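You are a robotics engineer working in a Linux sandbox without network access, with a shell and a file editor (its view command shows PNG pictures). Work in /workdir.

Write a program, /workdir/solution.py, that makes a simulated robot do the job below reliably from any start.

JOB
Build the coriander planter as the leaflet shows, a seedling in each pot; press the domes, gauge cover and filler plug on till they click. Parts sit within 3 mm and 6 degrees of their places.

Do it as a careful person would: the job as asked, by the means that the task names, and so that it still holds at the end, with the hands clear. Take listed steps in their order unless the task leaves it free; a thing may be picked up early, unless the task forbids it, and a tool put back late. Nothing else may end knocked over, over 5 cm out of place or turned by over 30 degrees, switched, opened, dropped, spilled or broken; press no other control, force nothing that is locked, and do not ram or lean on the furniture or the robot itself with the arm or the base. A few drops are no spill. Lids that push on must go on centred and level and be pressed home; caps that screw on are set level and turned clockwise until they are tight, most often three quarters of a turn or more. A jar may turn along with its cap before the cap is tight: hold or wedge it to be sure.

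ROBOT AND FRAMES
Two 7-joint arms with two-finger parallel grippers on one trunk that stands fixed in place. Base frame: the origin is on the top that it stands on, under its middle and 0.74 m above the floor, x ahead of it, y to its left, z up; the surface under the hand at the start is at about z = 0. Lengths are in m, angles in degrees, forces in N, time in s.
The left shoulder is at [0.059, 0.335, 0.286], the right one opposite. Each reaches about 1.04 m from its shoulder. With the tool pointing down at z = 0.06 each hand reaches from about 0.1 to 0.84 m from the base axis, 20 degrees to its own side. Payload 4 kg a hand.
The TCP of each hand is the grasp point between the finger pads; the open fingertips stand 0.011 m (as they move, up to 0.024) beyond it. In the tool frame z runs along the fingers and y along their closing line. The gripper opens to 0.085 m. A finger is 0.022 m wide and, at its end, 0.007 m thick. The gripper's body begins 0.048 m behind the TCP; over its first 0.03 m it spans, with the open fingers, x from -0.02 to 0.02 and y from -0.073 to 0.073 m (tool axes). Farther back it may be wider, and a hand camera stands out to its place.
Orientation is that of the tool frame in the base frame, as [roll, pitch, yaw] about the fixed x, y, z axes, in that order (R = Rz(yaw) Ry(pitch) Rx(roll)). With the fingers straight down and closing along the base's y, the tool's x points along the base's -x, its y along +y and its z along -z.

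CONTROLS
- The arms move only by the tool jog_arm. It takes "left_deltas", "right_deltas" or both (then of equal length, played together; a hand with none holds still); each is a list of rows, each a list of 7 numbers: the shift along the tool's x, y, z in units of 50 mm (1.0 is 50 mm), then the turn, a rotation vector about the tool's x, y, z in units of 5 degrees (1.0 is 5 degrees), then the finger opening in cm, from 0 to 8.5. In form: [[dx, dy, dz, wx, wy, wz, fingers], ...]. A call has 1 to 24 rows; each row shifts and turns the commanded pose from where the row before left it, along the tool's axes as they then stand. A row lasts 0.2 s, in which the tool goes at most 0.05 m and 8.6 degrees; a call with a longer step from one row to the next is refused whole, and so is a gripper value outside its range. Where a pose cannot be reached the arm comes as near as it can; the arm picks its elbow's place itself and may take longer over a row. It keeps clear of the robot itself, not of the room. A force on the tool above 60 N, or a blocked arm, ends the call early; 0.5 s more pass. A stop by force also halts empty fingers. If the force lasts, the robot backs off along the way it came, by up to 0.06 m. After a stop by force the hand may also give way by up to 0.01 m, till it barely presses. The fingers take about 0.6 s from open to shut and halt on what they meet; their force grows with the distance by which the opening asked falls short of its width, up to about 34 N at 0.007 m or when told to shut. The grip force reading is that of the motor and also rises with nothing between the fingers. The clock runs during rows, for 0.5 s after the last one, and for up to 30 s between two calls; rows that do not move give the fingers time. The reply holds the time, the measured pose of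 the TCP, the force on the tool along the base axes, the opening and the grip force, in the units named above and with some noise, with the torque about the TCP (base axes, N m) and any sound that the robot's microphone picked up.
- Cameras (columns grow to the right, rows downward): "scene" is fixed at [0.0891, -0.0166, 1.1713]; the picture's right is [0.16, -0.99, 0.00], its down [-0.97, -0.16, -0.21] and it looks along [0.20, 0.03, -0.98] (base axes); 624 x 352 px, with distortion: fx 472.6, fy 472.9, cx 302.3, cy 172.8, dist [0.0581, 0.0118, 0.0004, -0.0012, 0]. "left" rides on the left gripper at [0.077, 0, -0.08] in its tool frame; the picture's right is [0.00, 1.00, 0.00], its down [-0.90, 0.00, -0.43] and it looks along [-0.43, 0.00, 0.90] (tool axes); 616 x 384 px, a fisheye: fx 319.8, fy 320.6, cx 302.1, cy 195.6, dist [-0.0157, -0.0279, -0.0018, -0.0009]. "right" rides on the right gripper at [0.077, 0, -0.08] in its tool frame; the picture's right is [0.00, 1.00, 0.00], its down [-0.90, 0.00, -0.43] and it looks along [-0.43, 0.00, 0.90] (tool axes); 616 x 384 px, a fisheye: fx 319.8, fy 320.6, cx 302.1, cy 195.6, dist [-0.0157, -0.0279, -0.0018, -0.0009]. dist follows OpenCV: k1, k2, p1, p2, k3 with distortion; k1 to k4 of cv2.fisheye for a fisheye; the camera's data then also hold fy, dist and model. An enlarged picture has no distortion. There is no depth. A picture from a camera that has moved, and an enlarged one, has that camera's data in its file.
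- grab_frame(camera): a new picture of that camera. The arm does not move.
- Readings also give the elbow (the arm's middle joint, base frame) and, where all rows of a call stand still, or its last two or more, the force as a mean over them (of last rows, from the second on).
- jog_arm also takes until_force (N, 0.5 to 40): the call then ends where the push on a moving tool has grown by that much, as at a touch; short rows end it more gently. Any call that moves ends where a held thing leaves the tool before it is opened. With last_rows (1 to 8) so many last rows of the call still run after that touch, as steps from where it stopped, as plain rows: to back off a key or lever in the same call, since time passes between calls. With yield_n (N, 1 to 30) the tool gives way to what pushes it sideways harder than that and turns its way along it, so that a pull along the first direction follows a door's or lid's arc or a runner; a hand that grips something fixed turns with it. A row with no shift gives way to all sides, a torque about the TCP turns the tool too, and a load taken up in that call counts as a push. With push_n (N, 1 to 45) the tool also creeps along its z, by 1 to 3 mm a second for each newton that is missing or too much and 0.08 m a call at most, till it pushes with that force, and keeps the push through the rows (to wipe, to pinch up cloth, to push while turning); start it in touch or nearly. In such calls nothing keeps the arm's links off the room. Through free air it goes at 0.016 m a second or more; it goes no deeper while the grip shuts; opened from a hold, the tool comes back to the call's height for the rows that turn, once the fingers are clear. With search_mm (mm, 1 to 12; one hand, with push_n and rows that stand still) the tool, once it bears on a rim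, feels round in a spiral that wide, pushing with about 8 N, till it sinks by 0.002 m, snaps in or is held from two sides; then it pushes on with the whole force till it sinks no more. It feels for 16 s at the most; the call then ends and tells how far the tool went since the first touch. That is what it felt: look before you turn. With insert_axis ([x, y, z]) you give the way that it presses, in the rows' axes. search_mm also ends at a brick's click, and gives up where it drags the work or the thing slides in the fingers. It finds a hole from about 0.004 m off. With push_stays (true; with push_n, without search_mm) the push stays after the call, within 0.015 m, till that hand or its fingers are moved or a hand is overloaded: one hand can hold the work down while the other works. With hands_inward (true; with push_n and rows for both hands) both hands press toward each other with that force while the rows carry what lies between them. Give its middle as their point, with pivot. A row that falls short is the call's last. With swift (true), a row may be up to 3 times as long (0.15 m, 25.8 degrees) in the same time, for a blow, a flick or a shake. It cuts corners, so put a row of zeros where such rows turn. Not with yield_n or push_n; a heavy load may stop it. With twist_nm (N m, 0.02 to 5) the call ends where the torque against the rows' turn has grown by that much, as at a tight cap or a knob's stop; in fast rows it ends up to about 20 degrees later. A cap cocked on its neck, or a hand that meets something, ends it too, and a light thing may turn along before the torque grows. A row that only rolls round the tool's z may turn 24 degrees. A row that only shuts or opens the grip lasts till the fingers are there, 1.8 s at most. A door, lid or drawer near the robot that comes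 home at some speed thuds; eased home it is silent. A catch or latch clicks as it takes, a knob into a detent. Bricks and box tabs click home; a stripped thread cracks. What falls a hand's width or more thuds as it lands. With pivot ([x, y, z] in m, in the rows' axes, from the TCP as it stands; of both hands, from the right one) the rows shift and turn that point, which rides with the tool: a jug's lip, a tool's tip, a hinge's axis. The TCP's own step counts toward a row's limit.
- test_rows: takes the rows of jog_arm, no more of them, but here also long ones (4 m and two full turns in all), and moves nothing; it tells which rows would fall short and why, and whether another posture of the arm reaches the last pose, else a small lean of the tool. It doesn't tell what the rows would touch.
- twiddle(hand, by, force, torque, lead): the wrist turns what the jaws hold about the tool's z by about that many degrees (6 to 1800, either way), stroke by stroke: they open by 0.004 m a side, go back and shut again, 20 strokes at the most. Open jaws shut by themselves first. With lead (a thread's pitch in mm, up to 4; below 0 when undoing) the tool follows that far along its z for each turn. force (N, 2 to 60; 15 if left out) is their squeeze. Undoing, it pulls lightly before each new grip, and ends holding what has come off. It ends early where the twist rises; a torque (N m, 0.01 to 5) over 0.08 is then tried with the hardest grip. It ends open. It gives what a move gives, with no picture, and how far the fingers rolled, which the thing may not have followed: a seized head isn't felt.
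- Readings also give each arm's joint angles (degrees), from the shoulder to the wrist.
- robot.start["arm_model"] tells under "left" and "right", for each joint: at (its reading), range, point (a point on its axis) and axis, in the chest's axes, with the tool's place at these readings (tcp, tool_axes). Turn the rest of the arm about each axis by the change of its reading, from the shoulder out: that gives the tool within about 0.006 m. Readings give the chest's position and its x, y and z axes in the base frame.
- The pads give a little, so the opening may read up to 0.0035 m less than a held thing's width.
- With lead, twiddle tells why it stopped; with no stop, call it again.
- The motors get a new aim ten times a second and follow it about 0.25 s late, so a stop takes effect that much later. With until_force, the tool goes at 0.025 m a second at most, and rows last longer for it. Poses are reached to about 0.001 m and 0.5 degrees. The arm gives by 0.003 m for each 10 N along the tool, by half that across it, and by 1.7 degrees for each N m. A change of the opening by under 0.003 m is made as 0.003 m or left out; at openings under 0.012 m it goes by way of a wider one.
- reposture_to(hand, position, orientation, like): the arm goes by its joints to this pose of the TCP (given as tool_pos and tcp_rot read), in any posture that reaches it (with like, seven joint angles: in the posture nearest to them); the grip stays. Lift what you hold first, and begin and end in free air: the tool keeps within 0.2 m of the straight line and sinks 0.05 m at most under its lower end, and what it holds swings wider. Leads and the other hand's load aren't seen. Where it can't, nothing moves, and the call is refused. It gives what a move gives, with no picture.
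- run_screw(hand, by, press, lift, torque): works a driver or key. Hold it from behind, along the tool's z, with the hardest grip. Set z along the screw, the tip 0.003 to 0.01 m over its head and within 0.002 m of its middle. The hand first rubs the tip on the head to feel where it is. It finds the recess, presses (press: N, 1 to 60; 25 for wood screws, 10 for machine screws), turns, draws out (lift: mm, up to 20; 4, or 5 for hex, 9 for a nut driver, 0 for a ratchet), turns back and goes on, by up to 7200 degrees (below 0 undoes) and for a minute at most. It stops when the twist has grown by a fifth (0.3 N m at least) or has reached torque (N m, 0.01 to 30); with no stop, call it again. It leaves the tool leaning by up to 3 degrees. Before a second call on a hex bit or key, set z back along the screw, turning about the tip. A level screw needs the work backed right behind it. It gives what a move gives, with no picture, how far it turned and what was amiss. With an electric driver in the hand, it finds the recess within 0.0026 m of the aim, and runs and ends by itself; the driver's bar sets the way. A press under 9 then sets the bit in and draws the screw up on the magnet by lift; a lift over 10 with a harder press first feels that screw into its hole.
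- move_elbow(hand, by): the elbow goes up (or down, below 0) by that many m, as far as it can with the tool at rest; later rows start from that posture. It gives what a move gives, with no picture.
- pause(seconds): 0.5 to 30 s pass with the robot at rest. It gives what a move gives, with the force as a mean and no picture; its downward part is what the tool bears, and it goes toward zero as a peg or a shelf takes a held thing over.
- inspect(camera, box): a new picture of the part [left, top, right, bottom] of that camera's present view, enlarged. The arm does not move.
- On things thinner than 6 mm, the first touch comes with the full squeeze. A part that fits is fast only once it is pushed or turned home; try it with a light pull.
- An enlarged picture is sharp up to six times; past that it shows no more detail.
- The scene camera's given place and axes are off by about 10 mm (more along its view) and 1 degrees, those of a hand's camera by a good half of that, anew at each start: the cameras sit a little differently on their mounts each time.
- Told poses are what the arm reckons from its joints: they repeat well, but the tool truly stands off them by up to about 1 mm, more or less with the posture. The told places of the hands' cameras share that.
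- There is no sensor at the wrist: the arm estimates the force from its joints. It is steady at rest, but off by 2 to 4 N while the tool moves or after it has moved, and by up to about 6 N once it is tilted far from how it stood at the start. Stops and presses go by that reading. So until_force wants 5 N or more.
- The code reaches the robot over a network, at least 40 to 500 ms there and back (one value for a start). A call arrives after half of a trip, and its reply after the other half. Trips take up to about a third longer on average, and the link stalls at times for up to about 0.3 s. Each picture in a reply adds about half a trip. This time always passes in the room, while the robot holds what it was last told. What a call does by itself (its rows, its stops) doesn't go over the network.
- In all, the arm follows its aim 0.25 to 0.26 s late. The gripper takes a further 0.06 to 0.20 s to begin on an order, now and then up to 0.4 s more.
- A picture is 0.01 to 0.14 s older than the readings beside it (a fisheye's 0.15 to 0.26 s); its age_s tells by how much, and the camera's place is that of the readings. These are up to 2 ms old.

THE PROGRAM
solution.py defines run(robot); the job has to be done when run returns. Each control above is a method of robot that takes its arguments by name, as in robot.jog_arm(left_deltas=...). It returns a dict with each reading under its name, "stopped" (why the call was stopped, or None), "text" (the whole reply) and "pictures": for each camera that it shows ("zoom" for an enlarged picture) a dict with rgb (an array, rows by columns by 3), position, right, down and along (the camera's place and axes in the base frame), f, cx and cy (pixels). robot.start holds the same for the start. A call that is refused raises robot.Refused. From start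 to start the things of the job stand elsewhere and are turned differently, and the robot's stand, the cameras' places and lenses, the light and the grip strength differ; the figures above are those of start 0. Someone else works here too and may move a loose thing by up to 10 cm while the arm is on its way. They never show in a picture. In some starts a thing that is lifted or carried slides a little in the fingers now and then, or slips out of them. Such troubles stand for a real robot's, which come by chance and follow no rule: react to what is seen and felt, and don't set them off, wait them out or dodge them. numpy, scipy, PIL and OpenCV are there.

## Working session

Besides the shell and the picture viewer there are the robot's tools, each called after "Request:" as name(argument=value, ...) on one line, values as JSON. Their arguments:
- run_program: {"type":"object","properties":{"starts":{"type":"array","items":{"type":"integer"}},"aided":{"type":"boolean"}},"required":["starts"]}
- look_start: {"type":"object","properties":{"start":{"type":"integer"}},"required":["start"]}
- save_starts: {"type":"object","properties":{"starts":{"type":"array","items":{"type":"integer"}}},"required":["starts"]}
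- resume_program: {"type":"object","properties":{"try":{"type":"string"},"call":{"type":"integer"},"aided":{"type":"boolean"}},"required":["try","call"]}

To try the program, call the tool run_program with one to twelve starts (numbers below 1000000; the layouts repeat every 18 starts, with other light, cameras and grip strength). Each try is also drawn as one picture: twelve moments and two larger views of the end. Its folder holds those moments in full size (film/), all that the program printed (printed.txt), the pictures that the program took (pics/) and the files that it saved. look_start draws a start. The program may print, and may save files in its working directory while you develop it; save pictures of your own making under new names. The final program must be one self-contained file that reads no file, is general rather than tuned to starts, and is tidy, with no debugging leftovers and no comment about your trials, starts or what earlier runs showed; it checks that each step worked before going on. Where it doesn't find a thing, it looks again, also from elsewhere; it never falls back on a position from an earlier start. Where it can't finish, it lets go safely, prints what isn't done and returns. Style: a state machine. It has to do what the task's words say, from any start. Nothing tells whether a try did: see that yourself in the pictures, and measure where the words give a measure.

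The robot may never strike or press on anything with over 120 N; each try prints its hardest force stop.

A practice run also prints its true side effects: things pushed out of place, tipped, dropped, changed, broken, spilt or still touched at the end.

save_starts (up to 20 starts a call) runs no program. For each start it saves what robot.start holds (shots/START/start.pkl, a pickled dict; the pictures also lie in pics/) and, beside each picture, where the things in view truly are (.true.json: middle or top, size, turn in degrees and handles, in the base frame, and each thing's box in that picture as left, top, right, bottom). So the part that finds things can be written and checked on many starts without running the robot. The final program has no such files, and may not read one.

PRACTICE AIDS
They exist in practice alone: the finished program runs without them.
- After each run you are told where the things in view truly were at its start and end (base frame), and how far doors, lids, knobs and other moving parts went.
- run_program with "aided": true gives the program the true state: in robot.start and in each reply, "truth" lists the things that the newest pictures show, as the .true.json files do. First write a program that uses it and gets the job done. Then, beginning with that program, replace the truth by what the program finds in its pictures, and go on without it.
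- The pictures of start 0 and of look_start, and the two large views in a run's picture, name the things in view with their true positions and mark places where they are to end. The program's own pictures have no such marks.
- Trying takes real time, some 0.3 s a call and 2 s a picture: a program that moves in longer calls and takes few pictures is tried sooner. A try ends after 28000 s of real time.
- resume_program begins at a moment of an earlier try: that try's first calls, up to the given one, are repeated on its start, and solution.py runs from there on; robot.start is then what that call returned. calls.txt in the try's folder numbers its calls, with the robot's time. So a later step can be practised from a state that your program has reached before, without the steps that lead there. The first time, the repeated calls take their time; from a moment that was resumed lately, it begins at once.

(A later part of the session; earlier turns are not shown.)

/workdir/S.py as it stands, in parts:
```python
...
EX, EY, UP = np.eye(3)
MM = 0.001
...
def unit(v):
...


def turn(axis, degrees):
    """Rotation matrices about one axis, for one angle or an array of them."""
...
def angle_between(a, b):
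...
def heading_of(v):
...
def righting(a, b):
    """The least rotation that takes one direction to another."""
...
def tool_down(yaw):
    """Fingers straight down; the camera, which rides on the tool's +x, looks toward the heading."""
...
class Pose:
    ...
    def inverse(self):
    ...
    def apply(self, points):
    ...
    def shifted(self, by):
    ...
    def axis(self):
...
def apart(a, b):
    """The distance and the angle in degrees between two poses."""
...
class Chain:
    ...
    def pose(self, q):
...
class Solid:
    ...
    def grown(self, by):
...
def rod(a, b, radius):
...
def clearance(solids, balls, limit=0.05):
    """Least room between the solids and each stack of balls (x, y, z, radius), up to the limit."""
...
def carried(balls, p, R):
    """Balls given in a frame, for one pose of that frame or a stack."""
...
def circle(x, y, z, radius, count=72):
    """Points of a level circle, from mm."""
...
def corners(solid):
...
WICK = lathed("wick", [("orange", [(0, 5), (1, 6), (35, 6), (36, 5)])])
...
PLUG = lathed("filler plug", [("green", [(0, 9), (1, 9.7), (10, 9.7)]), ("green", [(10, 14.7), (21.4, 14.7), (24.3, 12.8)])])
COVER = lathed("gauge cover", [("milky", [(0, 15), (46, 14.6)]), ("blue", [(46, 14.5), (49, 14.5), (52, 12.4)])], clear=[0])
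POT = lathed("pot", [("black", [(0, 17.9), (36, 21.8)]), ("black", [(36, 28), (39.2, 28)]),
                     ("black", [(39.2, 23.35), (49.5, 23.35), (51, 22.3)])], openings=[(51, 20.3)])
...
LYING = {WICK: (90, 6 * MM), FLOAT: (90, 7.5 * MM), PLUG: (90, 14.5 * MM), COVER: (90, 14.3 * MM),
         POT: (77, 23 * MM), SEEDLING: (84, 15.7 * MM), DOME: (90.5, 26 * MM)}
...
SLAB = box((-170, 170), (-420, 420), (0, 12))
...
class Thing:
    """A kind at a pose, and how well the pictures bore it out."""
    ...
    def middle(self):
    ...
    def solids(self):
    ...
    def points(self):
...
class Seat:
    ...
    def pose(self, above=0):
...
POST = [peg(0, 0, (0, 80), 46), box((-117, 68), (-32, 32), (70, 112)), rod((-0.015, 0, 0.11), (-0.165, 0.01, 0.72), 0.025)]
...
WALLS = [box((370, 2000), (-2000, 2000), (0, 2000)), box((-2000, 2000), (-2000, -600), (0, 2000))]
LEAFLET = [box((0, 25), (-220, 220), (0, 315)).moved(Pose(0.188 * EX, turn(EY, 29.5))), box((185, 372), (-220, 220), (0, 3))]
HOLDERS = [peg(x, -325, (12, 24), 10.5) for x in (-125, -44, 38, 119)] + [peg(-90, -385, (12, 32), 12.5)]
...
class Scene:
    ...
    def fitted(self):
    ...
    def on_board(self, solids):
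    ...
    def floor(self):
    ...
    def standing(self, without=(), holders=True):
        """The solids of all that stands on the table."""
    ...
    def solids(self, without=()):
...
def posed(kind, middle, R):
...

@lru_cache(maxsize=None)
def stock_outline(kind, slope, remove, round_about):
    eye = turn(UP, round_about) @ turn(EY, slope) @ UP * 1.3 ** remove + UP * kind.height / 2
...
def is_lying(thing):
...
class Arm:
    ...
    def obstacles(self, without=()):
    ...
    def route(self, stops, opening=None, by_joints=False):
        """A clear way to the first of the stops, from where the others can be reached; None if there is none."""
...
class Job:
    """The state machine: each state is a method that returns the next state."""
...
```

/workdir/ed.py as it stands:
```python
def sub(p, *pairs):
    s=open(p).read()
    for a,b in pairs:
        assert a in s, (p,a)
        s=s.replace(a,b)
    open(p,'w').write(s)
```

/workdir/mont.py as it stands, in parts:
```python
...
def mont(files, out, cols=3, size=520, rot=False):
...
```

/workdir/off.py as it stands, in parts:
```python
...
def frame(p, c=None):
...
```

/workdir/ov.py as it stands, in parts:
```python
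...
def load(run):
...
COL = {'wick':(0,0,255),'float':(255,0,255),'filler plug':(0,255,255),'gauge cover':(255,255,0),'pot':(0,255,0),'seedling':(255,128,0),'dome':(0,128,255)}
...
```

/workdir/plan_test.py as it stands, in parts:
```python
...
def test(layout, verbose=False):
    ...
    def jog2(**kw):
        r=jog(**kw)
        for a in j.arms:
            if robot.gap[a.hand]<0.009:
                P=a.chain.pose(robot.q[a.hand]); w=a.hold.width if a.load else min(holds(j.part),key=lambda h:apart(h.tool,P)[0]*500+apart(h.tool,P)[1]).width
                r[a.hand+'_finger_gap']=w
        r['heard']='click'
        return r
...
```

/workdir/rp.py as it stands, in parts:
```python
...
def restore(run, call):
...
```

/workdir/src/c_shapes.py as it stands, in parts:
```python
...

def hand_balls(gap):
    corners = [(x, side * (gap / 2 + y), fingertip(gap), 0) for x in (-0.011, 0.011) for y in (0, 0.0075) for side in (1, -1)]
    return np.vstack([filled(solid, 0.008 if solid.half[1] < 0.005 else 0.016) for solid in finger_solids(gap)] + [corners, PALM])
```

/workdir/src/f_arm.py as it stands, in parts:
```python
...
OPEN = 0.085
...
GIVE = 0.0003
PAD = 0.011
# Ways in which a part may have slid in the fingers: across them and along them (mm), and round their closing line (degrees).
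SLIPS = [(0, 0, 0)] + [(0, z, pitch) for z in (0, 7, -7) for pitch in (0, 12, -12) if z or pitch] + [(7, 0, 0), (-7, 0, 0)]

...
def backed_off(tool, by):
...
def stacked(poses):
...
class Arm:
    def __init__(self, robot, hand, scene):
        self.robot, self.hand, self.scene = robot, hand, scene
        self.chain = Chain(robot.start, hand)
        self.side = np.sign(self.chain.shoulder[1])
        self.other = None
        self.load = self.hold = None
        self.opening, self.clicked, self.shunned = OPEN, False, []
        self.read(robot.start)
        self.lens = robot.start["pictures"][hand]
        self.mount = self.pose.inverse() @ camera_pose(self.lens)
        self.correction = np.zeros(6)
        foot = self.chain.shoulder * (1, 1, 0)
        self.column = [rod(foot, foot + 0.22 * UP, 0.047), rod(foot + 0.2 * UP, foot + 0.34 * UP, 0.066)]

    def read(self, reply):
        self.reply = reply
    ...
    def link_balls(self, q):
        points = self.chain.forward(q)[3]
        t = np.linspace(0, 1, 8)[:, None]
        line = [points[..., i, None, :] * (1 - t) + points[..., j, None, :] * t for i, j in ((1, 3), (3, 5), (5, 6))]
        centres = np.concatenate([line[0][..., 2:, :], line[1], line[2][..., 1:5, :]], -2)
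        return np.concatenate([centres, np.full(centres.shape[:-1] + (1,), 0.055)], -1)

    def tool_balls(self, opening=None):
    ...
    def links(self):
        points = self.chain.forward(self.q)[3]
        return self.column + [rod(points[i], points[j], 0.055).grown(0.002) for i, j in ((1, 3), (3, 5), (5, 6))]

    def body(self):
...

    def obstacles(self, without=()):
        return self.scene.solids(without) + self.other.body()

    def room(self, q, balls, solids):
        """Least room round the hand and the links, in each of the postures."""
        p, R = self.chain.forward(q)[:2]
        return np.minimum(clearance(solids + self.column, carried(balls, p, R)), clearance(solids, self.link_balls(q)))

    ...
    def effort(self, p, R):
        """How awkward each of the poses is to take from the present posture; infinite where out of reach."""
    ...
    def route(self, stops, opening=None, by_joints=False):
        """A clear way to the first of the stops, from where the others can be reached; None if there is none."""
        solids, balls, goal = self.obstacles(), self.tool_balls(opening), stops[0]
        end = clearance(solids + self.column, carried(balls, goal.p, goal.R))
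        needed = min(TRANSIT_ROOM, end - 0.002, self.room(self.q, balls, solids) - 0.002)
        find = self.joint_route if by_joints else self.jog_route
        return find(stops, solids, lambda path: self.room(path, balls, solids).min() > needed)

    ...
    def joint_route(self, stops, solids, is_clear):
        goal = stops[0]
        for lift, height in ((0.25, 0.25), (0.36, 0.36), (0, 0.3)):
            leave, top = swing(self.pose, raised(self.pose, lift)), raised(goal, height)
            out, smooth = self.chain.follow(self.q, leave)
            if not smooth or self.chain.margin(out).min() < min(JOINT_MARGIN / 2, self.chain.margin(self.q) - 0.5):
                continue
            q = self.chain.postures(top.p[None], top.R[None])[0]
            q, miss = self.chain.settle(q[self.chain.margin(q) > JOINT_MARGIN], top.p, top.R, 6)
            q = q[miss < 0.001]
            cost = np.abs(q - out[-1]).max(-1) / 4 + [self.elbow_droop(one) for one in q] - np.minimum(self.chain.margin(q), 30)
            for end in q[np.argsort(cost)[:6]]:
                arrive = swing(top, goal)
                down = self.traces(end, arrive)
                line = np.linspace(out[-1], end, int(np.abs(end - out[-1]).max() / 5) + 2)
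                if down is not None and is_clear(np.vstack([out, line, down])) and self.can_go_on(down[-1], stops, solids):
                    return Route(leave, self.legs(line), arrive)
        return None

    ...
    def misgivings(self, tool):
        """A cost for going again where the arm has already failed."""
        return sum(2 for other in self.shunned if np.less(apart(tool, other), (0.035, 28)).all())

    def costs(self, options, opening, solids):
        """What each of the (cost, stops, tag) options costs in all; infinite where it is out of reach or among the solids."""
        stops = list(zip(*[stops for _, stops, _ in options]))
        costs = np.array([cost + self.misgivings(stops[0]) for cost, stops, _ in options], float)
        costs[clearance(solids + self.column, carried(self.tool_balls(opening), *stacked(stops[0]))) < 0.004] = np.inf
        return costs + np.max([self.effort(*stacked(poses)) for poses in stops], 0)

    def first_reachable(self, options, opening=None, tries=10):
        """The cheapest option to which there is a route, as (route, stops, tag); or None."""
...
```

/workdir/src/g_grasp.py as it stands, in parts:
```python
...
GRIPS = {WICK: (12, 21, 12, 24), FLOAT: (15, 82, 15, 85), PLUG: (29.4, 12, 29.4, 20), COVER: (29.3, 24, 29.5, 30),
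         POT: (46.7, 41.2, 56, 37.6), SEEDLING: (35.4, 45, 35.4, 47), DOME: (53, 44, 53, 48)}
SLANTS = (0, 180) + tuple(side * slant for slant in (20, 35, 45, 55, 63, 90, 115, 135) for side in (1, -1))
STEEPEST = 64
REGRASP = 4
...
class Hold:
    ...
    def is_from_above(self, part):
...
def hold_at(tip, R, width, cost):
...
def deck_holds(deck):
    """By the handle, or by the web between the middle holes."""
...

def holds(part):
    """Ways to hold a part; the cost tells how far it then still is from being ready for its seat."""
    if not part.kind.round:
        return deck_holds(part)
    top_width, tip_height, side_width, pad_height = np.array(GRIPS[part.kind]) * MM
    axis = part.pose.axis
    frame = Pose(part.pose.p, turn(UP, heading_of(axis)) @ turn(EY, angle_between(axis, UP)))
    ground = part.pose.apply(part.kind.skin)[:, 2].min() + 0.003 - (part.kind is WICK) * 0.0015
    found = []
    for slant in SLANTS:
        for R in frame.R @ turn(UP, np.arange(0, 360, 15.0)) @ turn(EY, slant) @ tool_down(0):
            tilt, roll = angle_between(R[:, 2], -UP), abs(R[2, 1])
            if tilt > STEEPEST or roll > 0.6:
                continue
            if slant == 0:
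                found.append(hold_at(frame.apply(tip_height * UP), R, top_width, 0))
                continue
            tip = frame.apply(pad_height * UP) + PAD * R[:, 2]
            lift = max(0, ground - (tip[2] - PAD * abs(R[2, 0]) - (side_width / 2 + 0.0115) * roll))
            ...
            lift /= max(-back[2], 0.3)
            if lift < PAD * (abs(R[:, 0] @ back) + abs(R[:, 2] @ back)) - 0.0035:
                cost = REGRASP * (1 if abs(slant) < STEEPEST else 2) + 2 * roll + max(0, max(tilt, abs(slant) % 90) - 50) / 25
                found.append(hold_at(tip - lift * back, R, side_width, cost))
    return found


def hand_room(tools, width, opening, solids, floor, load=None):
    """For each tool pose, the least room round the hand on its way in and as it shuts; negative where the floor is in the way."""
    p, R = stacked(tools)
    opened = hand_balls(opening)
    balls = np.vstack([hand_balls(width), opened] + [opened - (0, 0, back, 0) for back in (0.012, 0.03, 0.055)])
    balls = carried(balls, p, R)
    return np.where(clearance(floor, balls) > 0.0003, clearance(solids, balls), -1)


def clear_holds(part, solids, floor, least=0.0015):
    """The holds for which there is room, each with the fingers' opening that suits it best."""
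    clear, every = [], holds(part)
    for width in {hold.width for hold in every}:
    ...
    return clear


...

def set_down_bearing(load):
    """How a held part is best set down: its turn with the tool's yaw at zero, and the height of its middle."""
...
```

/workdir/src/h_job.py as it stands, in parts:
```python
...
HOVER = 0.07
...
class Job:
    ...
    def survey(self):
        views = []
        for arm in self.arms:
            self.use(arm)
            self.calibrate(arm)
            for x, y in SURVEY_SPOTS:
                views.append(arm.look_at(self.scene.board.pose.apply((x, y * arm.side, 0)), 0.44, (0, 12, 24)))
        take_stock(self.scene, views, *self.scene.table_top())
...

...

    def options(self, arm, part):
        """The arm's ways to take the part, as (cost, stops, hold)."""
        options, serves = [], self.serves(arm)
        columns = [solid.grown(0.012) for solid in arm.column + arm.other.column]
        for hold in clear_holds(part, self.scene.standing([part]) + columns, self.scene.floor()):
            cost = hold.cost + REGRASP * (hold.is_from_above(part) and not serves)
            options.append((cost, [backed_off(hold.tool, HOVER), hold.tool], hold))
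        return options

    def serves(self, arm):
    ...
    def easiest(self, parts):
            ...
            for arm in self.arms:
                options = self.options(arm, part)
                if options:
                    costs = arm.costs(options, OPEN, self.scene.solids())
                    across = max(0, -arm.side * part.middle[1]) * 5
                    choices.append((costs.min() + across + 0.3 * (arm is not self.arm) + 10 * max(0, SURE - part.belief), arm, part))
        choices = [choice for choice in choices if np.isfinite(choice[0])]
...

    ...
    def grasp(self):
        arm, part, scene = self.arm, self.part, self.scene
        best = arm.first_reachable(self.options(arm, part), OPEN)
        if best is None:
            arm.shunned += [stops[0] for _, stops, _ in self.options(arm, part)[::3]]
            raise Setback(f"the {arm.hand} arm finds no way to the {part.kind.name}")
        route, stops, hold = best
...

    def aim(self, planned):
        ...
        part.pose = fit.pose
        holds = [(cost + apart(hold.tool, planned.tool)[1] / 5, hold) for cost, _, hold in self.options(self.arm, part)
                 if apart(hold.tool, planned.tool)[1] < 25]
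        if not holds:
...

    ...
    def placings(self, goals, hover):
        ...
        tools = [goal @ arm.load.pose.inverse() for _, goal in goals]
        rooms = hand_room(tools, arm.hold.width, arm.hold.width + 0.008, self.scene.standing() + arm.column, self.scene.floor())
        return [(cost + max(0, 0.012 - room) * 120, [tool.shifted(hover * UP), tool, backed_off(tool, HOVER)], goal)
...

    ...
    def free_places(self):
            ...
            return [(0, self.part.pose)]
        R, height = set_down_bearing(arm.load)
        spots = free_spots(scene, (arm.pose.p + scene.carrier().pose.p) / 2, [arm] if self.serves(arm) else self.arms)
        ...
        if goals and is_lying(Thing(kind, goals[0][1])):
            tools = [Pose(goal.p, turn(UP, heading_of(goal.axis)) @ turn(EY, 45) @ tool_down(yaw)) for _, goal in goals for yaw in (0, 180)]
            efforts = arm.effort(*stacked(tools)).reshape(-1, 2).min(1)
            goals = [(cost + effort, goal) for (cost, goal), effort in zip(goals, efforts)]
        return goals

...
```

```bash
cd /workdir && python3 - <<'EOF'
from ed import sub
sub('src/f_arm.py',
("""        costs[clearance(solids + self.column, carried(self.tool_balls(opening), *stacked(stops[0]))) < 0.004] = np.inf
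""","""        costs[clearance(solids + self.column, carried(self.tool_balls(opening), *stacked(stops[0]))) < 0.004] = np.inf
        for poses in stops:
            costs[clearance(solids, carried(np.array([[0, 0, -self.chain.hand, LINK]]), *stacked(poses))) < 0.011] = np.inf
"""),
("np.full(centres.shape[:-1] + (1,), 0.055)","np.full(centres.shape[:-1] + (1,), LINK)"),
("rod(points[i], points[j], 0.055)","rod(points[i], points[j], LINK)"),
("PAD = 0.011\n","PAD = 0.011\nLINK = 0.055\n"))
sub('src/h_job.py',
("""        best = arm.first_reachable(self.options(arm, part), OPEN)
        if best is None:
            arm.shunned += [stops[0] for _, stops, _ in self.options(arm, part)[::3]]
""","""        options = self.options(arm, part)
        best = arm.first_reachable(options, OPEN)
        if best is None:
            arm.shunned += [stops[0] for _, stops, _ in options]
"""),
("solid.grown(0.012) for solid in arm.column","solid.grown(0.0125) for solid in arm.column"))
sub('src/f_arm.py',("""        return sum(2 for other in self.shunned if np.less(apart(tool, other), (0.035, 28)).all())
""","""        return sum(2 for other in self.shunned if np.abs(tool.p - other.p).max() < 0.03 and apart(tool, other)[1] < 28)
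"""))
sub('src/g_grasp.py',
("""                found.append(hold_at(tip - lift * back, R, side_width, cost))
    return found
""","""                found.append(hold_at(tip - lift * back, R, side_width, cost))
    return found + (end_holds(part, frame, ground) if is_lying(part) and part.kind in (WICK, PLUG, COVER, POT) else [])


def end_holds(part, frame, ground):
    \"\"\"Holds on the two ends of a lying part, to get it out of a tight place.\"\"\"
    found, length = [], part.kind.height
    for R in frame.R @ turn(UP, np.arange(0, 360, 15.0)) @ turn(EY, 90) @ tool_down(90):
        if angle_between(R[:, 2], -UP) < STEEPEST - 10:
            tip = part.middle + min(PAD * 1.6, LYING[part.kind][1]) * R[:, 2]
            lift = max(0, ground - (tip[2] - PAD * abs(R[2, 0]) - (length / 2 + 0.0115) * abs(R[2, 1])))
            found += [hold_at(tip + lift * UP, R @ turn(UP, flip), length, 2 * REGRASP + 1.5) for flip in (0, 180)]
    return found
"""))
EOF
python3 build.py x_debug.py; export OMP_NUM_THREADS=1 OPENBLAS_NUM_THREADS=1; python3 - <<'EOF'
from rp import *
t=posed(POT,np.array([0.3,0,0.023]),turn(UP,30)@turn(EY,77))
for h in holds(t)[-6:]: print((h.tool.p*1000).round(1),h.tool.R[:,1].round(2),h.tool.axis.round(2),h.width, t.pose.axis.round(2))
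EOF
(timeout 560 python3 t18.py 014_start18 014_start21 014_start22 > tmp/p1.txt 2>&1 &) ; timeout 560 python3 t18.py 014_start19 014_start24 014_start25 > tmp/p2.txt 2>&1; sleep 45; cat tmp/p1.txt tmp/p2.txt | cut -c1-420
```

```text
[299.8  -1.1  31.9] [0.84 0.49 0.22] [ 0.06  0.33 -0.94] 0.051000000000000004 [0.84 0.49 0.22]
[299.8  -1.1  31.9] [-0.84 -0.49 -0.22] [ 0.06  0.33 -0.94] 0.051000000000000004 [0.84 0.49 0.22]
[300.3  -1.8  32.4] [0.84 0.49 0.22] [-0.08  0.53 -0.84] 0.051000000000000004 [0.84 0.49 0.22]
[300.3  -1.8  32.4] [-0.84 -0.49 -0.22] [-0.08  0.53 -0.84] 0.051000000000000004 [0.84 0.49 0.22]
[300.7  -2.3  31.4] [0.84 0.49 0.22] [-0.22  0.69 -0.69] 0.051000000000000004 [0.84 0.49 0.22]
[300.7  -2.3  31.4] [-0.84 -0.49 -0.22] [-0.22  0.69 -0.69] 0.051000000000000004 [0.84 0.49 0.22]
Not fitted: gauge cover, pot, pot, pot, pot, seedling, seedling, seedling, seedling, dome, dome, dome, dome
layout 014_start18: robot 680s calls 312 rep 1 cpu 49s setbacks 0 | wiR0.0 wiR0.2 wiR0.0 wiL0.3 deL1.7 flR0.0 fiL0.0 gaR~8.0 gaR~8.0 gaR~8.0 gaR~8.0 gaR~8.0 gaR~8.0 gaR~8.0 gaR~8.0 gaR~8.0 gaR~8.0 gaR~8.0 gaR~8.0 gaR~8.0 gaR~8.0 gaR~8.0 gaR~8.0
The planter is built.
layout 014_start21: robot 1104s calls 452 rep 18 cpu 143s setbacks 0 | wiR0.0 wiR0.2 wiR0.3 wiR~4.3 wiR0.0 deR0.0 flR0.0 fiL0.3 gaR~4.2 gaL0.0 poL0.0 poL0.0 poR0.0 poL~4.5 poL0.0 seL0.0 seR0.0 seL~8.0 seL~4.5 seL0.0 seL~8.9 seL~4.0 seL0.0 doL~4.3 doL0.0 doR~4.6 doR0.0 doR~4.5 doR0.0 doL~5.2 doR0.0
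NO WAY left [ 81.7  37.7  24.9  83.7 129.9 -55.7 -61.7] [ 0.184 -0.279  0.198] n 1 load None
finite 1 room now 0.012315576439275548
6.4 [ 0.207 -0.336  0.102] [-0.34 -0.05 -0.94] ignoring room [False, False] ignoring links too [False, False] end 0.0223
NO WAY right [ 16.1  31.2 -47.4 133.4  19.9  28.8  84.7] [ 0.168 -0.086  0.084] n 2 load (array([3.35018453e-02, 6.93889390e-18, 2.59850690e-02]), array([-8.91006524e-01, -6.31012933e-17, -4.53990500e-01]))
finite 1 room now 0.03710688587875845
1.8 [0.262 0.186 0.104] [ 0.89 -0.   -0.45] ignoring room [True, True] ignoring links too [True, True] end 0.0419
inf [0.263 0.183 0.104] [ 0.84  0.3  -0.45] ignoring room [False, False] ignoring links too [True, True] end 0.0373
The planter is built.
layout 014_start25: robot 892s calls 376 rep 7 cpu 127s setbacks 0 | wiR0.0 wiR0.3 wiR0.1 wiL0.3 deL2.0 flR0.0 fiR0.1 gaR~8.7 gaR~4.4 gaR0.0 poL0.0 poL0.0 poR0.0 poR0.0 seL0.0 seL0.0 seL0.0 seL0.0 doR0.2 doR~4.2 doR0.0 doR~6.2 doR0.0 doL~5.3 doR0.0
```

```bash
cd /workdir && python3 - <<'EOF'
from ed import sub
s=open('src/g_grasp.py').read()
a=s.index('def set_down_bearing')
s=s[:a]+'''def set_down_bearing(load, width):
    """How a held part is best set down: its turn with the tool's yaw at zero, and the height of its middle."""
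    kind, tool = load.kind, tool_down(0)
    axis = tool @ load.pose.axis
    pitch, height = LYING[kind]
    if can_stand(load.pose.inverse(), width):
        goal, height = UP, kind.height / 2
    elif angle_between(axis, UP) < pitch + STEEPEST:
        goal = turn(UP, heading_of(axis)) @ turn(EY, pitch) @ UP
    else:
        goal, height = -UP, kind.height / 2
    return righting(axis, goal) @ tool @ load.pose.R, height


def uprighting_tools(part):
    """Tool poses that take a lying part so that it can be stood up."""
    width, height = np.array(GRIPS[part.kind][2:]) * MM
    frame = turn(UP, heading_of(part.pose.axis)) @ turn(EY, LYING[part.kind][0] - 45)
    return [hold_at(part.pose.apply(height * UP), frame @ tool_down(yaw), width, 0).tool for yaw in (0, 180)]
'''
open('src/g_grasp.py','w').write(s)
sub('src/g_grasp.py',
("""def holds(part):""","""def can_stand(tool, width):
    \"\"\"Whether a part can be stood on the table from this hold, given in the part's frame.\"\"\"
    balls = carried(hand_balls(width + 0.011), tool.p, tool.R)
    return angle_between(tool.axis, -UP) < STEEPEST + 6 and (balls[:, 2] - balls[:, 3]).min() > 0.002


def holds(part):"""),
("""                cost = REGRASP * (1 if abs(slant) < STEEPEST else 2) + 2 * roll + max(0, max(tilt, abs(slant) % 90) - 50) / 25
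                found.append(hold_at(tip - lift * back, R, side_width, cost))
""","""                hold = hold_at(tip - lift * back, R, side_width, REGRASP + 2 * roll + max(0, max(tilt, abs(slant) % 90) - 50) / 25)
                hold.cost += REGRASP * (not can_stand(frame.inverse() @ hold.tool, side_width))
                found.append(hold)
"""))
sub('src/c_shapes.py',("def hand_balls(gap):","@lru_cache(maxsize=None)\ndef hand_balls(gap):"))
sub('src/h_job.py',
("set_down_bearing(arm.load)","set_down_bearing(arm.load, arm.hold.width)"),
("""            tools = [Pose(goal.p, turn(UP, heading_of(goal.axis)) @ turn(EY, 45) @ tool_down(yaw)) for _, goal in goals for yaw in (0, 180)]
            efforts = arm.effort(*stacked(tools)).reshape(-1, 2).min(1)
            goals = [(cost + effort, goal) for (cost, goal), effort in zip(goals, efforts)]
""","""            tools, width = [tool for _, goal in goals for tool in uprighting_tools(Thing(kind, goal))], GRIPS[kind][2] * MM
            options = [(0, [backed_off(tool, HOVER), tool], None) for tool in tools]
            later = np.min([one.costs(options, OPEN, scene.solids()) + (one is not arm) for one in self.arms], 0)
            later[hand_room(tools, width, width + 0.016, scene.standing(), []) < 0.008] = np.inf
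            goals = [(cost + min(more, 2 * REGRASP), goal) for (cost, goal), more in zip(goals, later.reshape(-1, 2).min(1))]
"""))
sub('src/f_arm.py',("costs[clearance(solids + self.column, carried(self.tool_balls(opening), *stacked(stops[0]))) < 0.004] = np.inf","costs[clearance(solids + self.column, carried(self.tool_balls(opening), *stacked(stops[0]))) < 0.004] = np.inf"))
EOF
grep -n "tool_balls" src/*.py | head; python3 build.py x_debug.py; export OMP_NUM_THREADS=1 OPENBLAS_NUM_THREADS=1; 
(timeout 560 python3 plan_test.py 014_start18 014_start22 > tmp/p1.txt 2>&1 &) ; timeout 560 python3 plan_test.py 014_start19 014_start24 > tmp/p2.txt 2>&1; sleep 20; cat tmp/p1.txt tmp/p2.txt | cut -c1-420
```

```text
src/f_arm.py:78:    def tool_balls(self, opening=None):
src/f_arm.py:136:        solids, balls, goal = self.obstacles(), self.tool_balls(opening), stops[0]
src/f_arm.py:195:        costs[clearance(solids + self.column, carried(self.tool_balls(opening), *stacked(stops[0]))) < 0.004] = np.inf
The planter is built.
layout 014_start18: robot 1033s calls 424 rep 8 cpu 124s setbacks 0 | wiR0.0 wiR0.2 wiR0.0 wiL0.3 deL1.7 flR0.0 fiL0.0 gaR~8.0 gaR~4.0 gaR0.0 poL0.0 poR0.2 poL~4.0 poL0.0 poL~4.0 poL0.0 seL0.0 seL0.0 seL0.0 seL~4.0 seL0.0 doR0.0 doR~4.4 doR0.0 doR~4.5 doR0.0 doR~9.3 doR~4.5 doR0.0
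The planter is built.
layout 014_start22: robot 1012s calls 432 rep 3 cpu 123s setbacks 0 | wiR0.2 wiR0.2 wiL0.2 doR~0.0 wiR~5.4 wiR0.1 deR0.0 flR0.0 fiR0.0 gaR~8.0 gaR~4.2 gaR0.0 poL0.0 poL0.0 poL0.0 poL~9.7 poL~4.0 poR0.0 seL0.0 seL0.0 seL0.0 seL~8.7 seL~4.8 seL0.0 doR0.0 doR0.0 doR~4.0 doR0.0 doR~5.5 doR0.0
grasp: the left arm finds no way to the wick
grasp: the left arm finds no way to the wick
grasp: the left arm finds no way to the wick
grasp: the left arm finds no way to the wick
grasp: the left arm finds no way to the wick
grasp: the left arm finds no way to the wick
grasp: the left arm finds no way to the wick
grasp: the left arm finds no way to the wick
Not fitted: wick, deck, float, filler plug, gauge cover, pot, pot, pot, pot, seedling, seedling, seedling, seedling, dome, dome, dome, dome
layout 014_start19: robot 253s calls 108 rep 3 cpu 55s setbacks 8 | wiR0.7 wiR0.3 wiL~4.5 wiL0.0
choose: no seedling can be taken
choose: no seedling can be taken
choose: no seedling can be taken
choose: no seedling can be taken
choose: no seedling can be taken
choose: no seedling can be taken
choose: no seedling can be taken
choose: no seedling can be taken
Not fitted: seedling, dome, dome, dome, dome
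layout 014_start24: robot 845s calls 360 rep 6 cpu 91s setbacks 8 | wiR1.5 wiL1.2 wiR~4.3 wiR0.0 wiR~4.3 wiR0.0 deR0.0 flR0.0 fiR0.3 gaR~9.0 gaR~4.0 gaR0.0 poL0.0 poL0.0 poL0.0 poL~8.0 poL~4.0 poL0.0 seL0.0 seL~4.0 seL0.0 seL~4.0 seL0.0
```

```bash
cd /workdir && cat > top.py <<'EOF'
import cv2, numpy as np
from S import *
from ov import COL
def top(job, size=520, text=''):
    sc=job.scene; s=size/1.25; H=int(0.85*s); im=np.full((H,size,3),235,np.uint8)
    px=lambda P: np.int32(np.c_[(0.62-P[:,1])*s,(0.8-P[:,0])*s]*8)
    def solid(so,c,fill=True):
        if so.radius: P=so.pose.apply(np.vstack([circle(0,0,z*so.half[2]*1000,so.radius*1000,16) for z in (-1,1)]))
        else: P=corners(so)
        P=np.clip(P,-1.5,1.5); h=cv2.convexHull(px(P))
        cv2.fillConvexPoly(im,h,c,cv2.LINE_AA,3) if fill else cv2.polylines(im,[h],True,c,1,cv2.LINE_AA,3)
    solid(sc.on_board([SLAB])[0],(200,200,200))
    for so in POST[:2]+sc.on_board(WALLS+LEAFLET+HOLDERS)+[a.column[0] for a in job.arms]: solid(so,(130,130,130))
    for t in sc.fitted()+sc.loose:
        for so in t.solids(): solid(so,COL.get(t.kind.name,(90,60,0)),t.kind.round)
    cv2.putText(im,text,(5,15),0,0.5,(0,0,0),1); return im
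EOF
cat > t20.py <<'EOF'
import plan_test as P, sys
from plan_test import *
from top import top
from mont import mont
class Stop(Exception): pass
ims=[]
def rec(j):
    parts=[p for p in j.scene.loose if p.kind is j.seat.kind]
    for p in parts:
        print(p.kind.name,(p.middle*1000).round(),p.pose.axis.round(2), 'clear holds',len(j.options(j.arms[0],p)), 'all', len(holds(p)))
        for a in j.arms:
            o=j.options(a,p)
            if not o: continue
            a.shunned=[]; c=a.costs(o,OPEN,j.scene.solids())
            for i in np.argsort(c)[:4]:
                if np.isfinite(c[i]):
                    st=o[i][1]; solids=a.obstacles()
                    print('  ',a.hand,f'{c[i]:.1f}',st[1].axis.round(2),st[1].R[:,0].round(2),[[bool(fn(st,so,lambda p:True)) for fn in (a.jog_route,a.joint_route)] for so in ([],j.scene.solids(),solids)], [bool(a.route(st,OPEN,b)) for b in (0,1)], 'end', clearance(solids+a.column,carried(hand_balls(OPEN),st[0].p,st[0].R)).round(4))
    print([(a.q,a.pose.p) for a in j.arms])
    ims.append(top(j,760)); pickle.dump(None,open('tmp/x','wb')); raise Stop
Job.recover=rec
for l in sys.argv[1:]:
    try: test(l)
    except Stop: pass
mont(ims,'tmp/a.jpg',2,760)
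EOF
export OMP_NUM_THREADS=1 OPENBLAS_NUM_THREADS=1; timeout 560 python3 t20.py 014_start19 014_start24
```

```text
grasp: the left arm finds no way to the wick
wick [ 178. -341.   18.] [ 0. -0.  1.] clear holds 1 all 264
   left 6.4 [-0.34 -0.05 -0.94] [ 0.93  0.14 -0.34] [[False, False], [False, False], [False, False]] [False, False] end 0.0223
[(array([ 81.7,  37.7,  24.9,  83.7, 129.9, -55.7, -61.7]), array([ 0.18411475, -0.27940095,  0.19833091])), (array([-58.2,  -2.2, -43.1,  54.7,  -5.7,  67.1, -26.5]), array([ 0.55243588, -0.41690009,  0.74      ]))]
choose: no seedling can be taken
seedling [162. 262.  13.] [-0.99 -0.15  0.04] clear holds 0 all 42
[(array([ 64. ,  15.1, -17.9, 125.1,  20.4,  68.5, -94.8]), array([0.17610727, 0.17199227, 0.18590679])), (array([-45.6,  -2.2, -31.9,  54.9,  -4.2,  67. , 122.5]), array([ 0.55273588, -0.41680009,  0.74      ]))]
```

View /workdir/tmp/a.jpg

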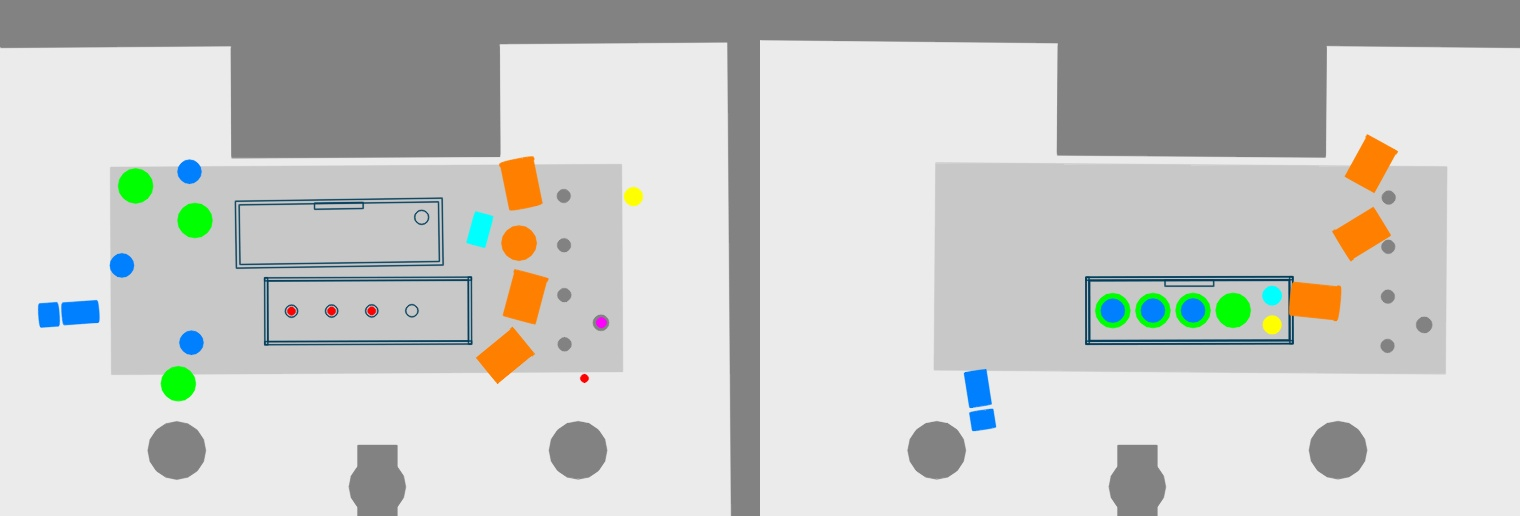

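```bash
cd /workdir && cat > t21.py <<'EOF'
from rp import *
j,robot,m=restore('014_start24',60); sc=j.scene
p=min(sc.loose,key=lambda t:np.linalg.norm(t.middle-(0.162,0.262,0.013))); print(p.middle,p.pose.axis, j.arms[0].chain.upper,j.arms[0].chain.fore,j.arms[0].chain.hand)
cols=[s.grown(0.0125) for s in j.arms[0].column]
for h in holds(p):
    t=[h.tool]; f=lambda so,fl: hand_room(t,h.width,h.width+0.006,so,fl)[0]*1000
    if abs(h.tool.R[2,1])<0.3: print(f'{h.cost:.1f}',(h.tool.p*1000).round(),h.tool.axis.round(2),h.tool.R[:,0].round(1),f'floor {f([],sc.floor()):.0f} things {f(sc.standing([p]),[]):.0f} col {f(cols,[]):.0f}')
EOF
python3 t21.py
```

```text
[0.16168427 0.26246236 0.01285436] [-0.98737273 -0.1530452   0.04089321] 0.4207408679849413 0.31436326779061174 0.30950010703414144
4.7 [134. 254.  28.] [ 0.76  0.27 -0.59] [-0.6  0.1 -0.8] floor -1000 things 50 col -30
4.1 [134. 258.  22.] [ 0.79  0.12 -0.61] [-0.6 -0.1 -0.8] floor -1000 things 50 col -45
4.7 [133. 262.  28.] [ 0.81 -0.02 -0.59] [-0.6 -0.3 -0.8] floor -1000 things 50 col -59
4.1 [134. 258.  22.] [ 0.79  0.12 -0.61] [0.6 0.1 0.8] floor -1000 things 50 col -45
4.7 [133. 262.  28.] [ 0.81 -0.02 -0.59] [0.6 0.3 0.8] floor -1000 things 50 col -59
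4.7 [134. 254.  28.] [ 0.76  0.27 -0.59] [ 0.6 -0.1  0.8] floor -1000 things 50 col -30
4.5 [136. 254.  30.] [ 0.64  0.28 -0.71] [-0.8  0.1 -0.7] floor -1000 things 50 col -25
4.0 [135. 258.  23.] [ 0.67  0.1  -0.74] [-0.7 -0.1 -0.7] floor -1000 things 50 col -45
4.5 [135. 263.  30.] [ 0.7  -0.08 -0.71] [-0.7 -0.3 -0.7] floor -1000 things 50 col -64
4.0 [135. 258.  23.] [ 0.67  0.1  -0.74] [0.7 0.1 0.7] floor -1000 things 50 col -45
4.5 [135. 263.  30.] [ 0.7  -0.08 -0.71] [0.7 0.3 0.7] floor -1000 things 50 col -70
4.5 [136. 254.  30.] [ 0.64  0.28 -0.71] [ 0.8 -0.1  0.7] floor -1000 things 50 col -25
4.7 [138. 254.  31.] [ 0.5   0.29 -0.81] [-0.9  0.  -0.5] floor -1000 things 50 col -20
4.2 [137. 259.  24.] [ 0.53  0.08 -0.84] [-0.8 -0.1 -0.5] floor -1000 things 50 col -45
4.7 [136. 263.  31.] [ 0.57 -0.13 -0.81] [-0.8 -0.3 -0.5] floor -1000 things 50 col -64
4.2 [137. 259.  24.] [ 0.53  0.08 -0.84] [0.8 0.1 0.5] floor -1000 things 50 col -47
4.7 [136. 263.  31.] [ 0.57 -0.13 -0.81] [0.8 0.3 0.5] floor -1000 things 50 col -67
4.7 [138. 254.  31.] [ 0.5   0.29 -0.81] [ 0.9 -0.   0.5] floor -1000 things 50 col -20
5.0 [139. 254.  31.] [ 0.38  0.29 -0.88] [-0.9 -0.  -0.4] floor -1000 things 50 col -13
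4.5 [138. 259.  25.] [ 0.41  0.06 -0.91] [-0.9 -0.1 -0.4] floor -1000 things 50 col -43
5.0 [138. 263.  31.] [ 0.45 -0.16 -0.88] [-0.9 -0.3 -0.4] floor -1000 things 50 col -80
8.5 [138. 259.  25.] [ 0.41  0.06 -0.91] [0.9 0.1 0.4] floor -1000 things 50 col -43
9.0 [138. 263.  31.] [ 0.45 -0.16 -0.88] [0.9 0.3 0.4] floor -1000 things 50 col -80
9.0 [139. 254.  31.] [ 0.38  0.29 -0.88] [0.9 0.  0.4] floor -1000 things 50 col -13
8.5 [144. 256.  29.] [-0.08  0.25 -0.97] [-1.  -0.2  0. ] floor -1000 things 50 col -0
8.0 [144. 260.  26.] [-0.04 -0.01 -1.  ] [-1.  -0.2  0. ] floor 50 things 50 col -43
8.5 [143. 264.  29.] [ 0.   -0.26 -0.97] [-1.  -0.2  0. ] floor -1000 things 50 col -70
8.0 [144. 260.  26.] [-0.04 -0.01 -1.  ] [ 1.   0.2 -0. ] floor 50 things 50 col -9
8.5 [143. 264.  29.] [ 0.   -0.26 -0.97] [ 1.   0.2 -0. ] floor -1000 things 50 col -37
8.5 [144. 256.  29.] [-0.08  0.25 -0.97] [ 1.   0.2 -0. ] floor -1000 things 50 col 15
8.5 [150. 256.  31.] [-0.49  0.16 -0.86] [-0.9 -0.2  0.4] floor -1000 things 43 col 21
8.0 [149. 260.  25.] [-0.45 -0.07 -0.89] [-0.9 -0.1  0.5] floor -1000 things 50 col 4
8.5 [148. 265.  31.] [-0.42 -0.3  -0.86] [-0.9 -0.   0.4] floor -1000 things 50 col -20
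8.0 [149. 260.  25.] [-0.45 -0.07 -0.89] [ 0.9  0.1 -0.5] floor -1000 things 50 col 19
8.5 [148. 265.  31.] [-0.42 -0.3  -0.86] [ 0.9  0.  -0.4] floor -1000 things 46 col 19
8.5 [150. 256.  31.] [-0.49  0.16 -0.86] [ 0.9  0.2 -0.4] floor -1000 things 43 col 21
8.5 [153. 257.  29.] [-0.75  0.07 -0.65] [-0.6 -0.3  0.7] floor -1000 things 12 col 21
8.0 [152. 261.  23.] [-0.73 -0.11 -0.68] [-0.7 -0.1  0.7] floor -1000 things 31 col 19
8.5 [152. 265.  29.] [-0.7  -0.29 -0.65] [-0.7  0.1  0.7] floor -1000 things 46 col 18
8.0 [152. 261.  23.] [-0.73 -0.11 -0.68] [ 0.7  0.1 -0.7] floor -1000 things 24 col 19
8.5 [152. 265.  29.] [-0.7  -0.29 -0.65] [ 0.7 -0.1 -0.7] floor -1000 things 17 col 18
8.5 [153. 257.  29.] [-0.75  0.07 -0.65] [ 0.6  0.3 -0.7] floor -1000 things 12 col 21
```

```bash
cd /workdir && python3 - <<'EOF'
from ed import sub
s=open('src/g_grasp.py').read()
a=s.index('def holds(part):'); b=s.index('def hand_room(')
s=s[:a]+'''def holds(part, floor):
    """Ways to hold a part; the cost tells how far it then still is from being ready for its seat."""
    if not part.kind.round:
        return deck_holds(part)
    top_width, tip_height, side_width, pad_height = np.array(GRIPS[part.kind]) * MM
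    axis = part.pose.axis
    frame = Pose(part.pose.p, turn(UP, heading_of(axis)) @ turn(EY, angle_between(axis, UP)))

    def bearings(slant, yaw=0):
        every = frame.R @ turn(UP, np.arange(0, 360, 15.0)) @ turn(EY, slant) @ tool_down(yaw)
        return [R for R in every if angle_between(R[:, 2], -UP) < STEEPEST and abs(R[2, 1]) < 0.6]

    sideways = []
    for slant in SLANTS:
        for R in bearings(slant):
            steepness = max(angle_between(R[:, 2], -UP), abs(slant) % 90)
            sideways.append(hold_at(frame.apply(pad_height * UP) + PAD * R[:, 2], R, side_width, 2 * abs(R[2, 1]) + max(0, steepness - 50) / 25))
    sideways = off_the_floor(sideways, part, floor)
    for hold in sideways:
        hold.cost += REGRASP * (1 if can_stand(frame.inverse() @ hold.tool, side_width) else 2)
    by_its_ends = [hold_at(part.middle + PAD * R[:, 2], R, part.kind.height, 2 * REGRASP + 1.5)
                   for R in bearings(90, 90) + bearings(90, 270) if is_lying(part) and part.kind in (WICK, PLUG, COVER, POT)]
    return [hold_at(frame.apply(tip_height * UP), R, top_width, 0) for R in bearings(0)] + sideways + off_the_floor(by_its_ends, part, floor)


def off_the_floor(holds, part, floor):
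    """Holds of one width, drawn back till the fingertips clear the floor; without those whose pads would then miss the part."""
    if not holds:
        return []
    axis, width = part.pose.axis, holds[0].width
    p, R = stacked([hold.tool for hold in holds])
    tips = np.vstack([balls[balls[:, 2] > -0.01] for balls in (hand_balls(width), hand_balls(width + 0.016))])
    back = -unit(R[..., 2] - np.outer(R[..., 2] @ axis, axis)) if is_lying(part) else np.tile(UP, (len(holds), 1))
    lifts = np.zeros((len(holds), 1))
    for _ in range(4):
        lifts[:, 0] += np.maximum(0.0017 - clearance(floor, carried(tips, p + lifts * back, R)), 0) / np.maximum(back[:, 2], 0.3)
    return [replace(hold, tool=hold.tool.shifted(lift * way)) for hold, lift, way in zip(holds, lifts, back)
            if lift < PAD * np.abs(way @ hold.tool.R[:, ::2]).sum() - 0.0035]


'''+s[b:]
open('src/g_grasp.py','w').write(s)
sub('src/g_grasp.py',("SLANTS = (0, 180) +","SLANTS = (180,) +"),("clear, every = [], holds(part)","clear, every = [], holds(part, floor)"))
sub('src/f_arm.py',
("""rod(foot + 0.2 * UP, foot + 0.34 * UP, 0.066)]
""","""rod(foot + 0.2 * UP, foot + 0.34 * UP, 0.066)]
        self.guard = [solid.grown(by) for solid, by in zip(self.column, (0.0125, 0.005))]
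"""),
("        return self.scene.solids(without) + self.other.body()\n","        return self.scene.solids() + self.other.body() + self.other.guard\n"),
("def obstacles(self, without=()):","def obstacles(self):"),
("clearance(solids + self.column, carried(balls, p, R))","clearance(solids + self.guard, carried(balls, p, R))"),
("end = clearance(solids + self.column,","end = clearance(solids + self.guard,"),
("costs[clearance(solids + self.column, carried(self.tool_balls(opening), *stacked(stops[0]))) < 0.004]","costs[clearance(solids + self.guard, carried(self.tool_balls(opening), *stacked(stops[0]))) < 0.003]"),
("((0.25, 0.25), (0.36, 0.36), (0, 0.3))","((0.25, 0.25), (0.36, 0.36), (0.16, 0.16), (0, 0.25), (0.25, 0))"),
)
sub('src/h_job.py',
("""    def options(self, arm, part):
        \"\"\"The arm's ways to take the part, as (cost, stops, hold).\"\"\"
        options, serves = [], self.serves(arm)
        columns = [solid.grown(0.0125) for solid in arm.column + arm.other.column]
        for hold in clear_holds(part, self.scene.standing([part]) + columns, self.scene.floor()):
            cost = hold.cost + REGRASP * (hold.is_from_above(part) and not serves)
            options.append((cost, [backed_off(hold.tool, HOVER), hold.tool], hold))
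        return options
""","""    def options(self, part):
        \"\"\"Each arm's ways to take the part, as (cost, stops, hold).\"\"\"
        clear = clear_holds(part, self.scene.standing([part]) + self.arm.guard + self.arm.other.guard, self.scene.floor())
        handover = {arm: REGRASP * (not self.serves(arm)) for arm in self.arms}
        return {arm: [(hold.cost + cost * hold.is_from_above(part), [backed_off(hold.tool, HOVER), hold.tool], hold) for hold in clear]
                for arm, cost in handover.items()}
"""),
("""            for arm in self.arms:
                options = self.options(arm, part)
                if options:
                    costs = arm.costs(options, OPEN, self.scene.solids())
""","""            for arm, options in self.options(part).items():
                if options:
                    costs = arm.costs(options, OPEN, self.scene.solids() + arm.other.guard)
"""),
("options = self.options(arm, part)\n        best","options = self.options(part)[arm]\n        best"),
("in self.options(self.arm, part)\n","in self.options(part)[self.arm]\n"),
("self.scene.standing() + arm.column, self.scene.floor())","self.scene.standing() + arm.guard + arm.other.guard, self.scene.floor())"),
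)
sub('plan_test.py',("holds(j.part)","holds(j.part,j.scene.floor())"))
sub('t20.py',("len(j.options(j.arms[0],p))","len(j.options(p)[j.arm])"),("holds(p)","holds(p,j.scene.floor())"),("o=j.options(a,p)","o=j.options(p)[a]"))
EOF
python3 build.py x_debug.py; export OMP_NUM_THREADS=1 OPENBLAS_NUM_THREADS=1; 
(timeout 570 python3 plan_test.py 014_start24 2 5 8 > tmp/p1.txt 2>&1 &) ; timeout 570 python3 plan_test.py 014_start19 9 11 12 > tmp/p2.txt 2>&1; sleep 5; cat tmp/p1.txt tmp/p2.txt | uniq -c | cut -c1-420
```

```text
      1   missing dome
      1 The planter is built.
      1 layout 014_start24: robot 1040s calls 441 rep 8 cpu 87s setbacks 0 | wiR1.5 wiL0.8 wiR0.0 wiR~4.3 wiR0.0 deR0.0 flR0.0 fiR0.3 gaR~4.5 gaR0.0 poL0.0 poL0.0 poL0.0 poL~8.0 poL~4.0 poR0.0 seL0.0 seL~4.0 seL0.0 seL~4.2 seL0.0 seL~8.1 seL~4.0 seL0.0 doR~4.8 doR0.0 doR~5.0 doR0.0 doR~8.8 doR~4.0 doR0.0
      8 choose: no dome can be taken
      1 Not fitted: dome
      1 layout 2: robot 1099s calls 457 rep 5 cpu 77s setbacks 8 | wiR0.1 wiL0.1 wiR0.2 wiR~4.2 wiR0.0 deR0.0 flR0.0 fiR~4.2 fiL0.0 gaR~8.7 gaR~4.2 gaR0.0 poL0.0 poL0.0 poL~4.0 poL0.0 poL~9.8 poL~4.3 poL0.0 seL0.0 seL0.0 seR0.0 seR0.0 doR~5.3 doR0.0 doR~5.9 doR0.0 doR~10.1 doR~4.2 doR0.0
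      8 choose: no pot can be taken
      1 Not fitted: pot, seedling, seedling, seedling, seedling, dome, dome, dome, dome
      1 layout 5: robot 624s calls 251 rep 6 cpu 50s setbacks 8 | wiL0.0 wiL0.0 wiL0.3 wiR~5.2 wiR0.0 deR0.0 flR0.0 fiL0.3 gaR~4.3 gaR0.0 poL0.0 poL0.0 poL~4.5 poL0.0
      8 grasp: the left arm finds no way to the wick
      1 Not fitted: wick, deck, float, filler plug, gauge cover, pot, pot, pot, pot, seedling, seedling, seedling, seedling, dome, dome, dome, dome
      1 layout 8: robot 251s calls 108 rep 2 cpu 40s setbacks 8 | wiR0.1 wiR1.2 wiR~4.1 wiR0.0
      1 reset: the left arm finds no clear way
      1   missing pot
      1 The planter is built.
      1 layout 014_start19: robot 1069s calls 435 rep 27 cpu 109s setbacks 1 | wiR0.7 wiR0.3 wiR~4.1 wiR0.0 wiL~4.5 wiL0.0 deL0.0 flR0.0 fiR0.0 gaR~9.7 gaR~4.5 gaR0.0 poL0.0 poL0.0 poL~5.5 poL0.0 seL0.0 seL0.0 seR0.0 seL~4.0 seL0.0 doR0.0 doR~5.3 doR0.0 doL~4.7 doR0.0 doL~8.2 doL~4.0 doL0.0
      1   missing seedling
      1 The planter is built.
      1 layout 9: robot 991s calls 413 rep 11 cpu 74s setbacks 0 | wiR0.0 wiR0.0 wiL0.0 wiL0.5 deL0.0 flR0.0 fiR0.5 gaR~5.0 gaR0.0 poL0.0 poR0.3 poL~4.0 poL0.0 poL~4.0 poL0.0 seL0.0 seL0.0 seL0.0 doR~4.2 doR0.0 doR~4.4 doL0.0 doR~8.6 doR~4.1 doL0.0 doR~9.9 doR~4.5 doR0.0
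      1   missing pot
      1   missing seedling
      1 The planter is built.
      1 layout 11: robot 1085s calls 433 rep 22 cpu 92s setbacks 0 | wiR0.0 wiR0.0 wiL~4.3 wiL0.1 wiL~5.1 wiL0.0 deL0.0 flR0.0 fiR0.1 gaR~8.3 gaR~4.2 gaR0.0 poL0.0 poL0.0 poR0.0 seL0.0 seL0.0 seL~8.8 seL~4.2 seL0.0 doR~4.9 doL0.0 doR~5.2 doL0.0 doR~5.2 doR0.0 doR~9.1 doR~4.0 doL0.0
      1 reset: the right arm finds no clear way
      7 grasp: the right arm finds no way to the pot
      1 Not fitted: pot, seedling, seedling, seedling, seedling, dome, dome, dome, dome
      1 layout 12: robot 601s calls 249 rep 3 cpu 62s setbacks 8 | wiR0.3 wiL0.5 wiL0.3 wiL~4.7 wiL0.0 deL2.0 flR0.0 fiL0.1 gaR~5.1 gaR0.0 poL0.0 poL0.0 poR~5.0 poL0.0
```

```bash
cd /workdir && export OMP_NUM_THREADS=1 OPENBLAS_NUM_THREADS=1; mkdir -p tmp/snap && cp S.py fake.py plan_test.py t20.py top.py ov.py mont.py tmp/snap/ && sed -i 's/^Job.recover=rec/_r=Job.recover\nJob.recover=lambda j: rec(j) if j.setbacks>1 else _r(j)/' tmp/snap/t20.py && (nohup timeout 1500 python3 tmp/snap/t20.py 2 5 8 12 > tmp/p3.txt 2>&1 &)
```

```text
(no output)
```

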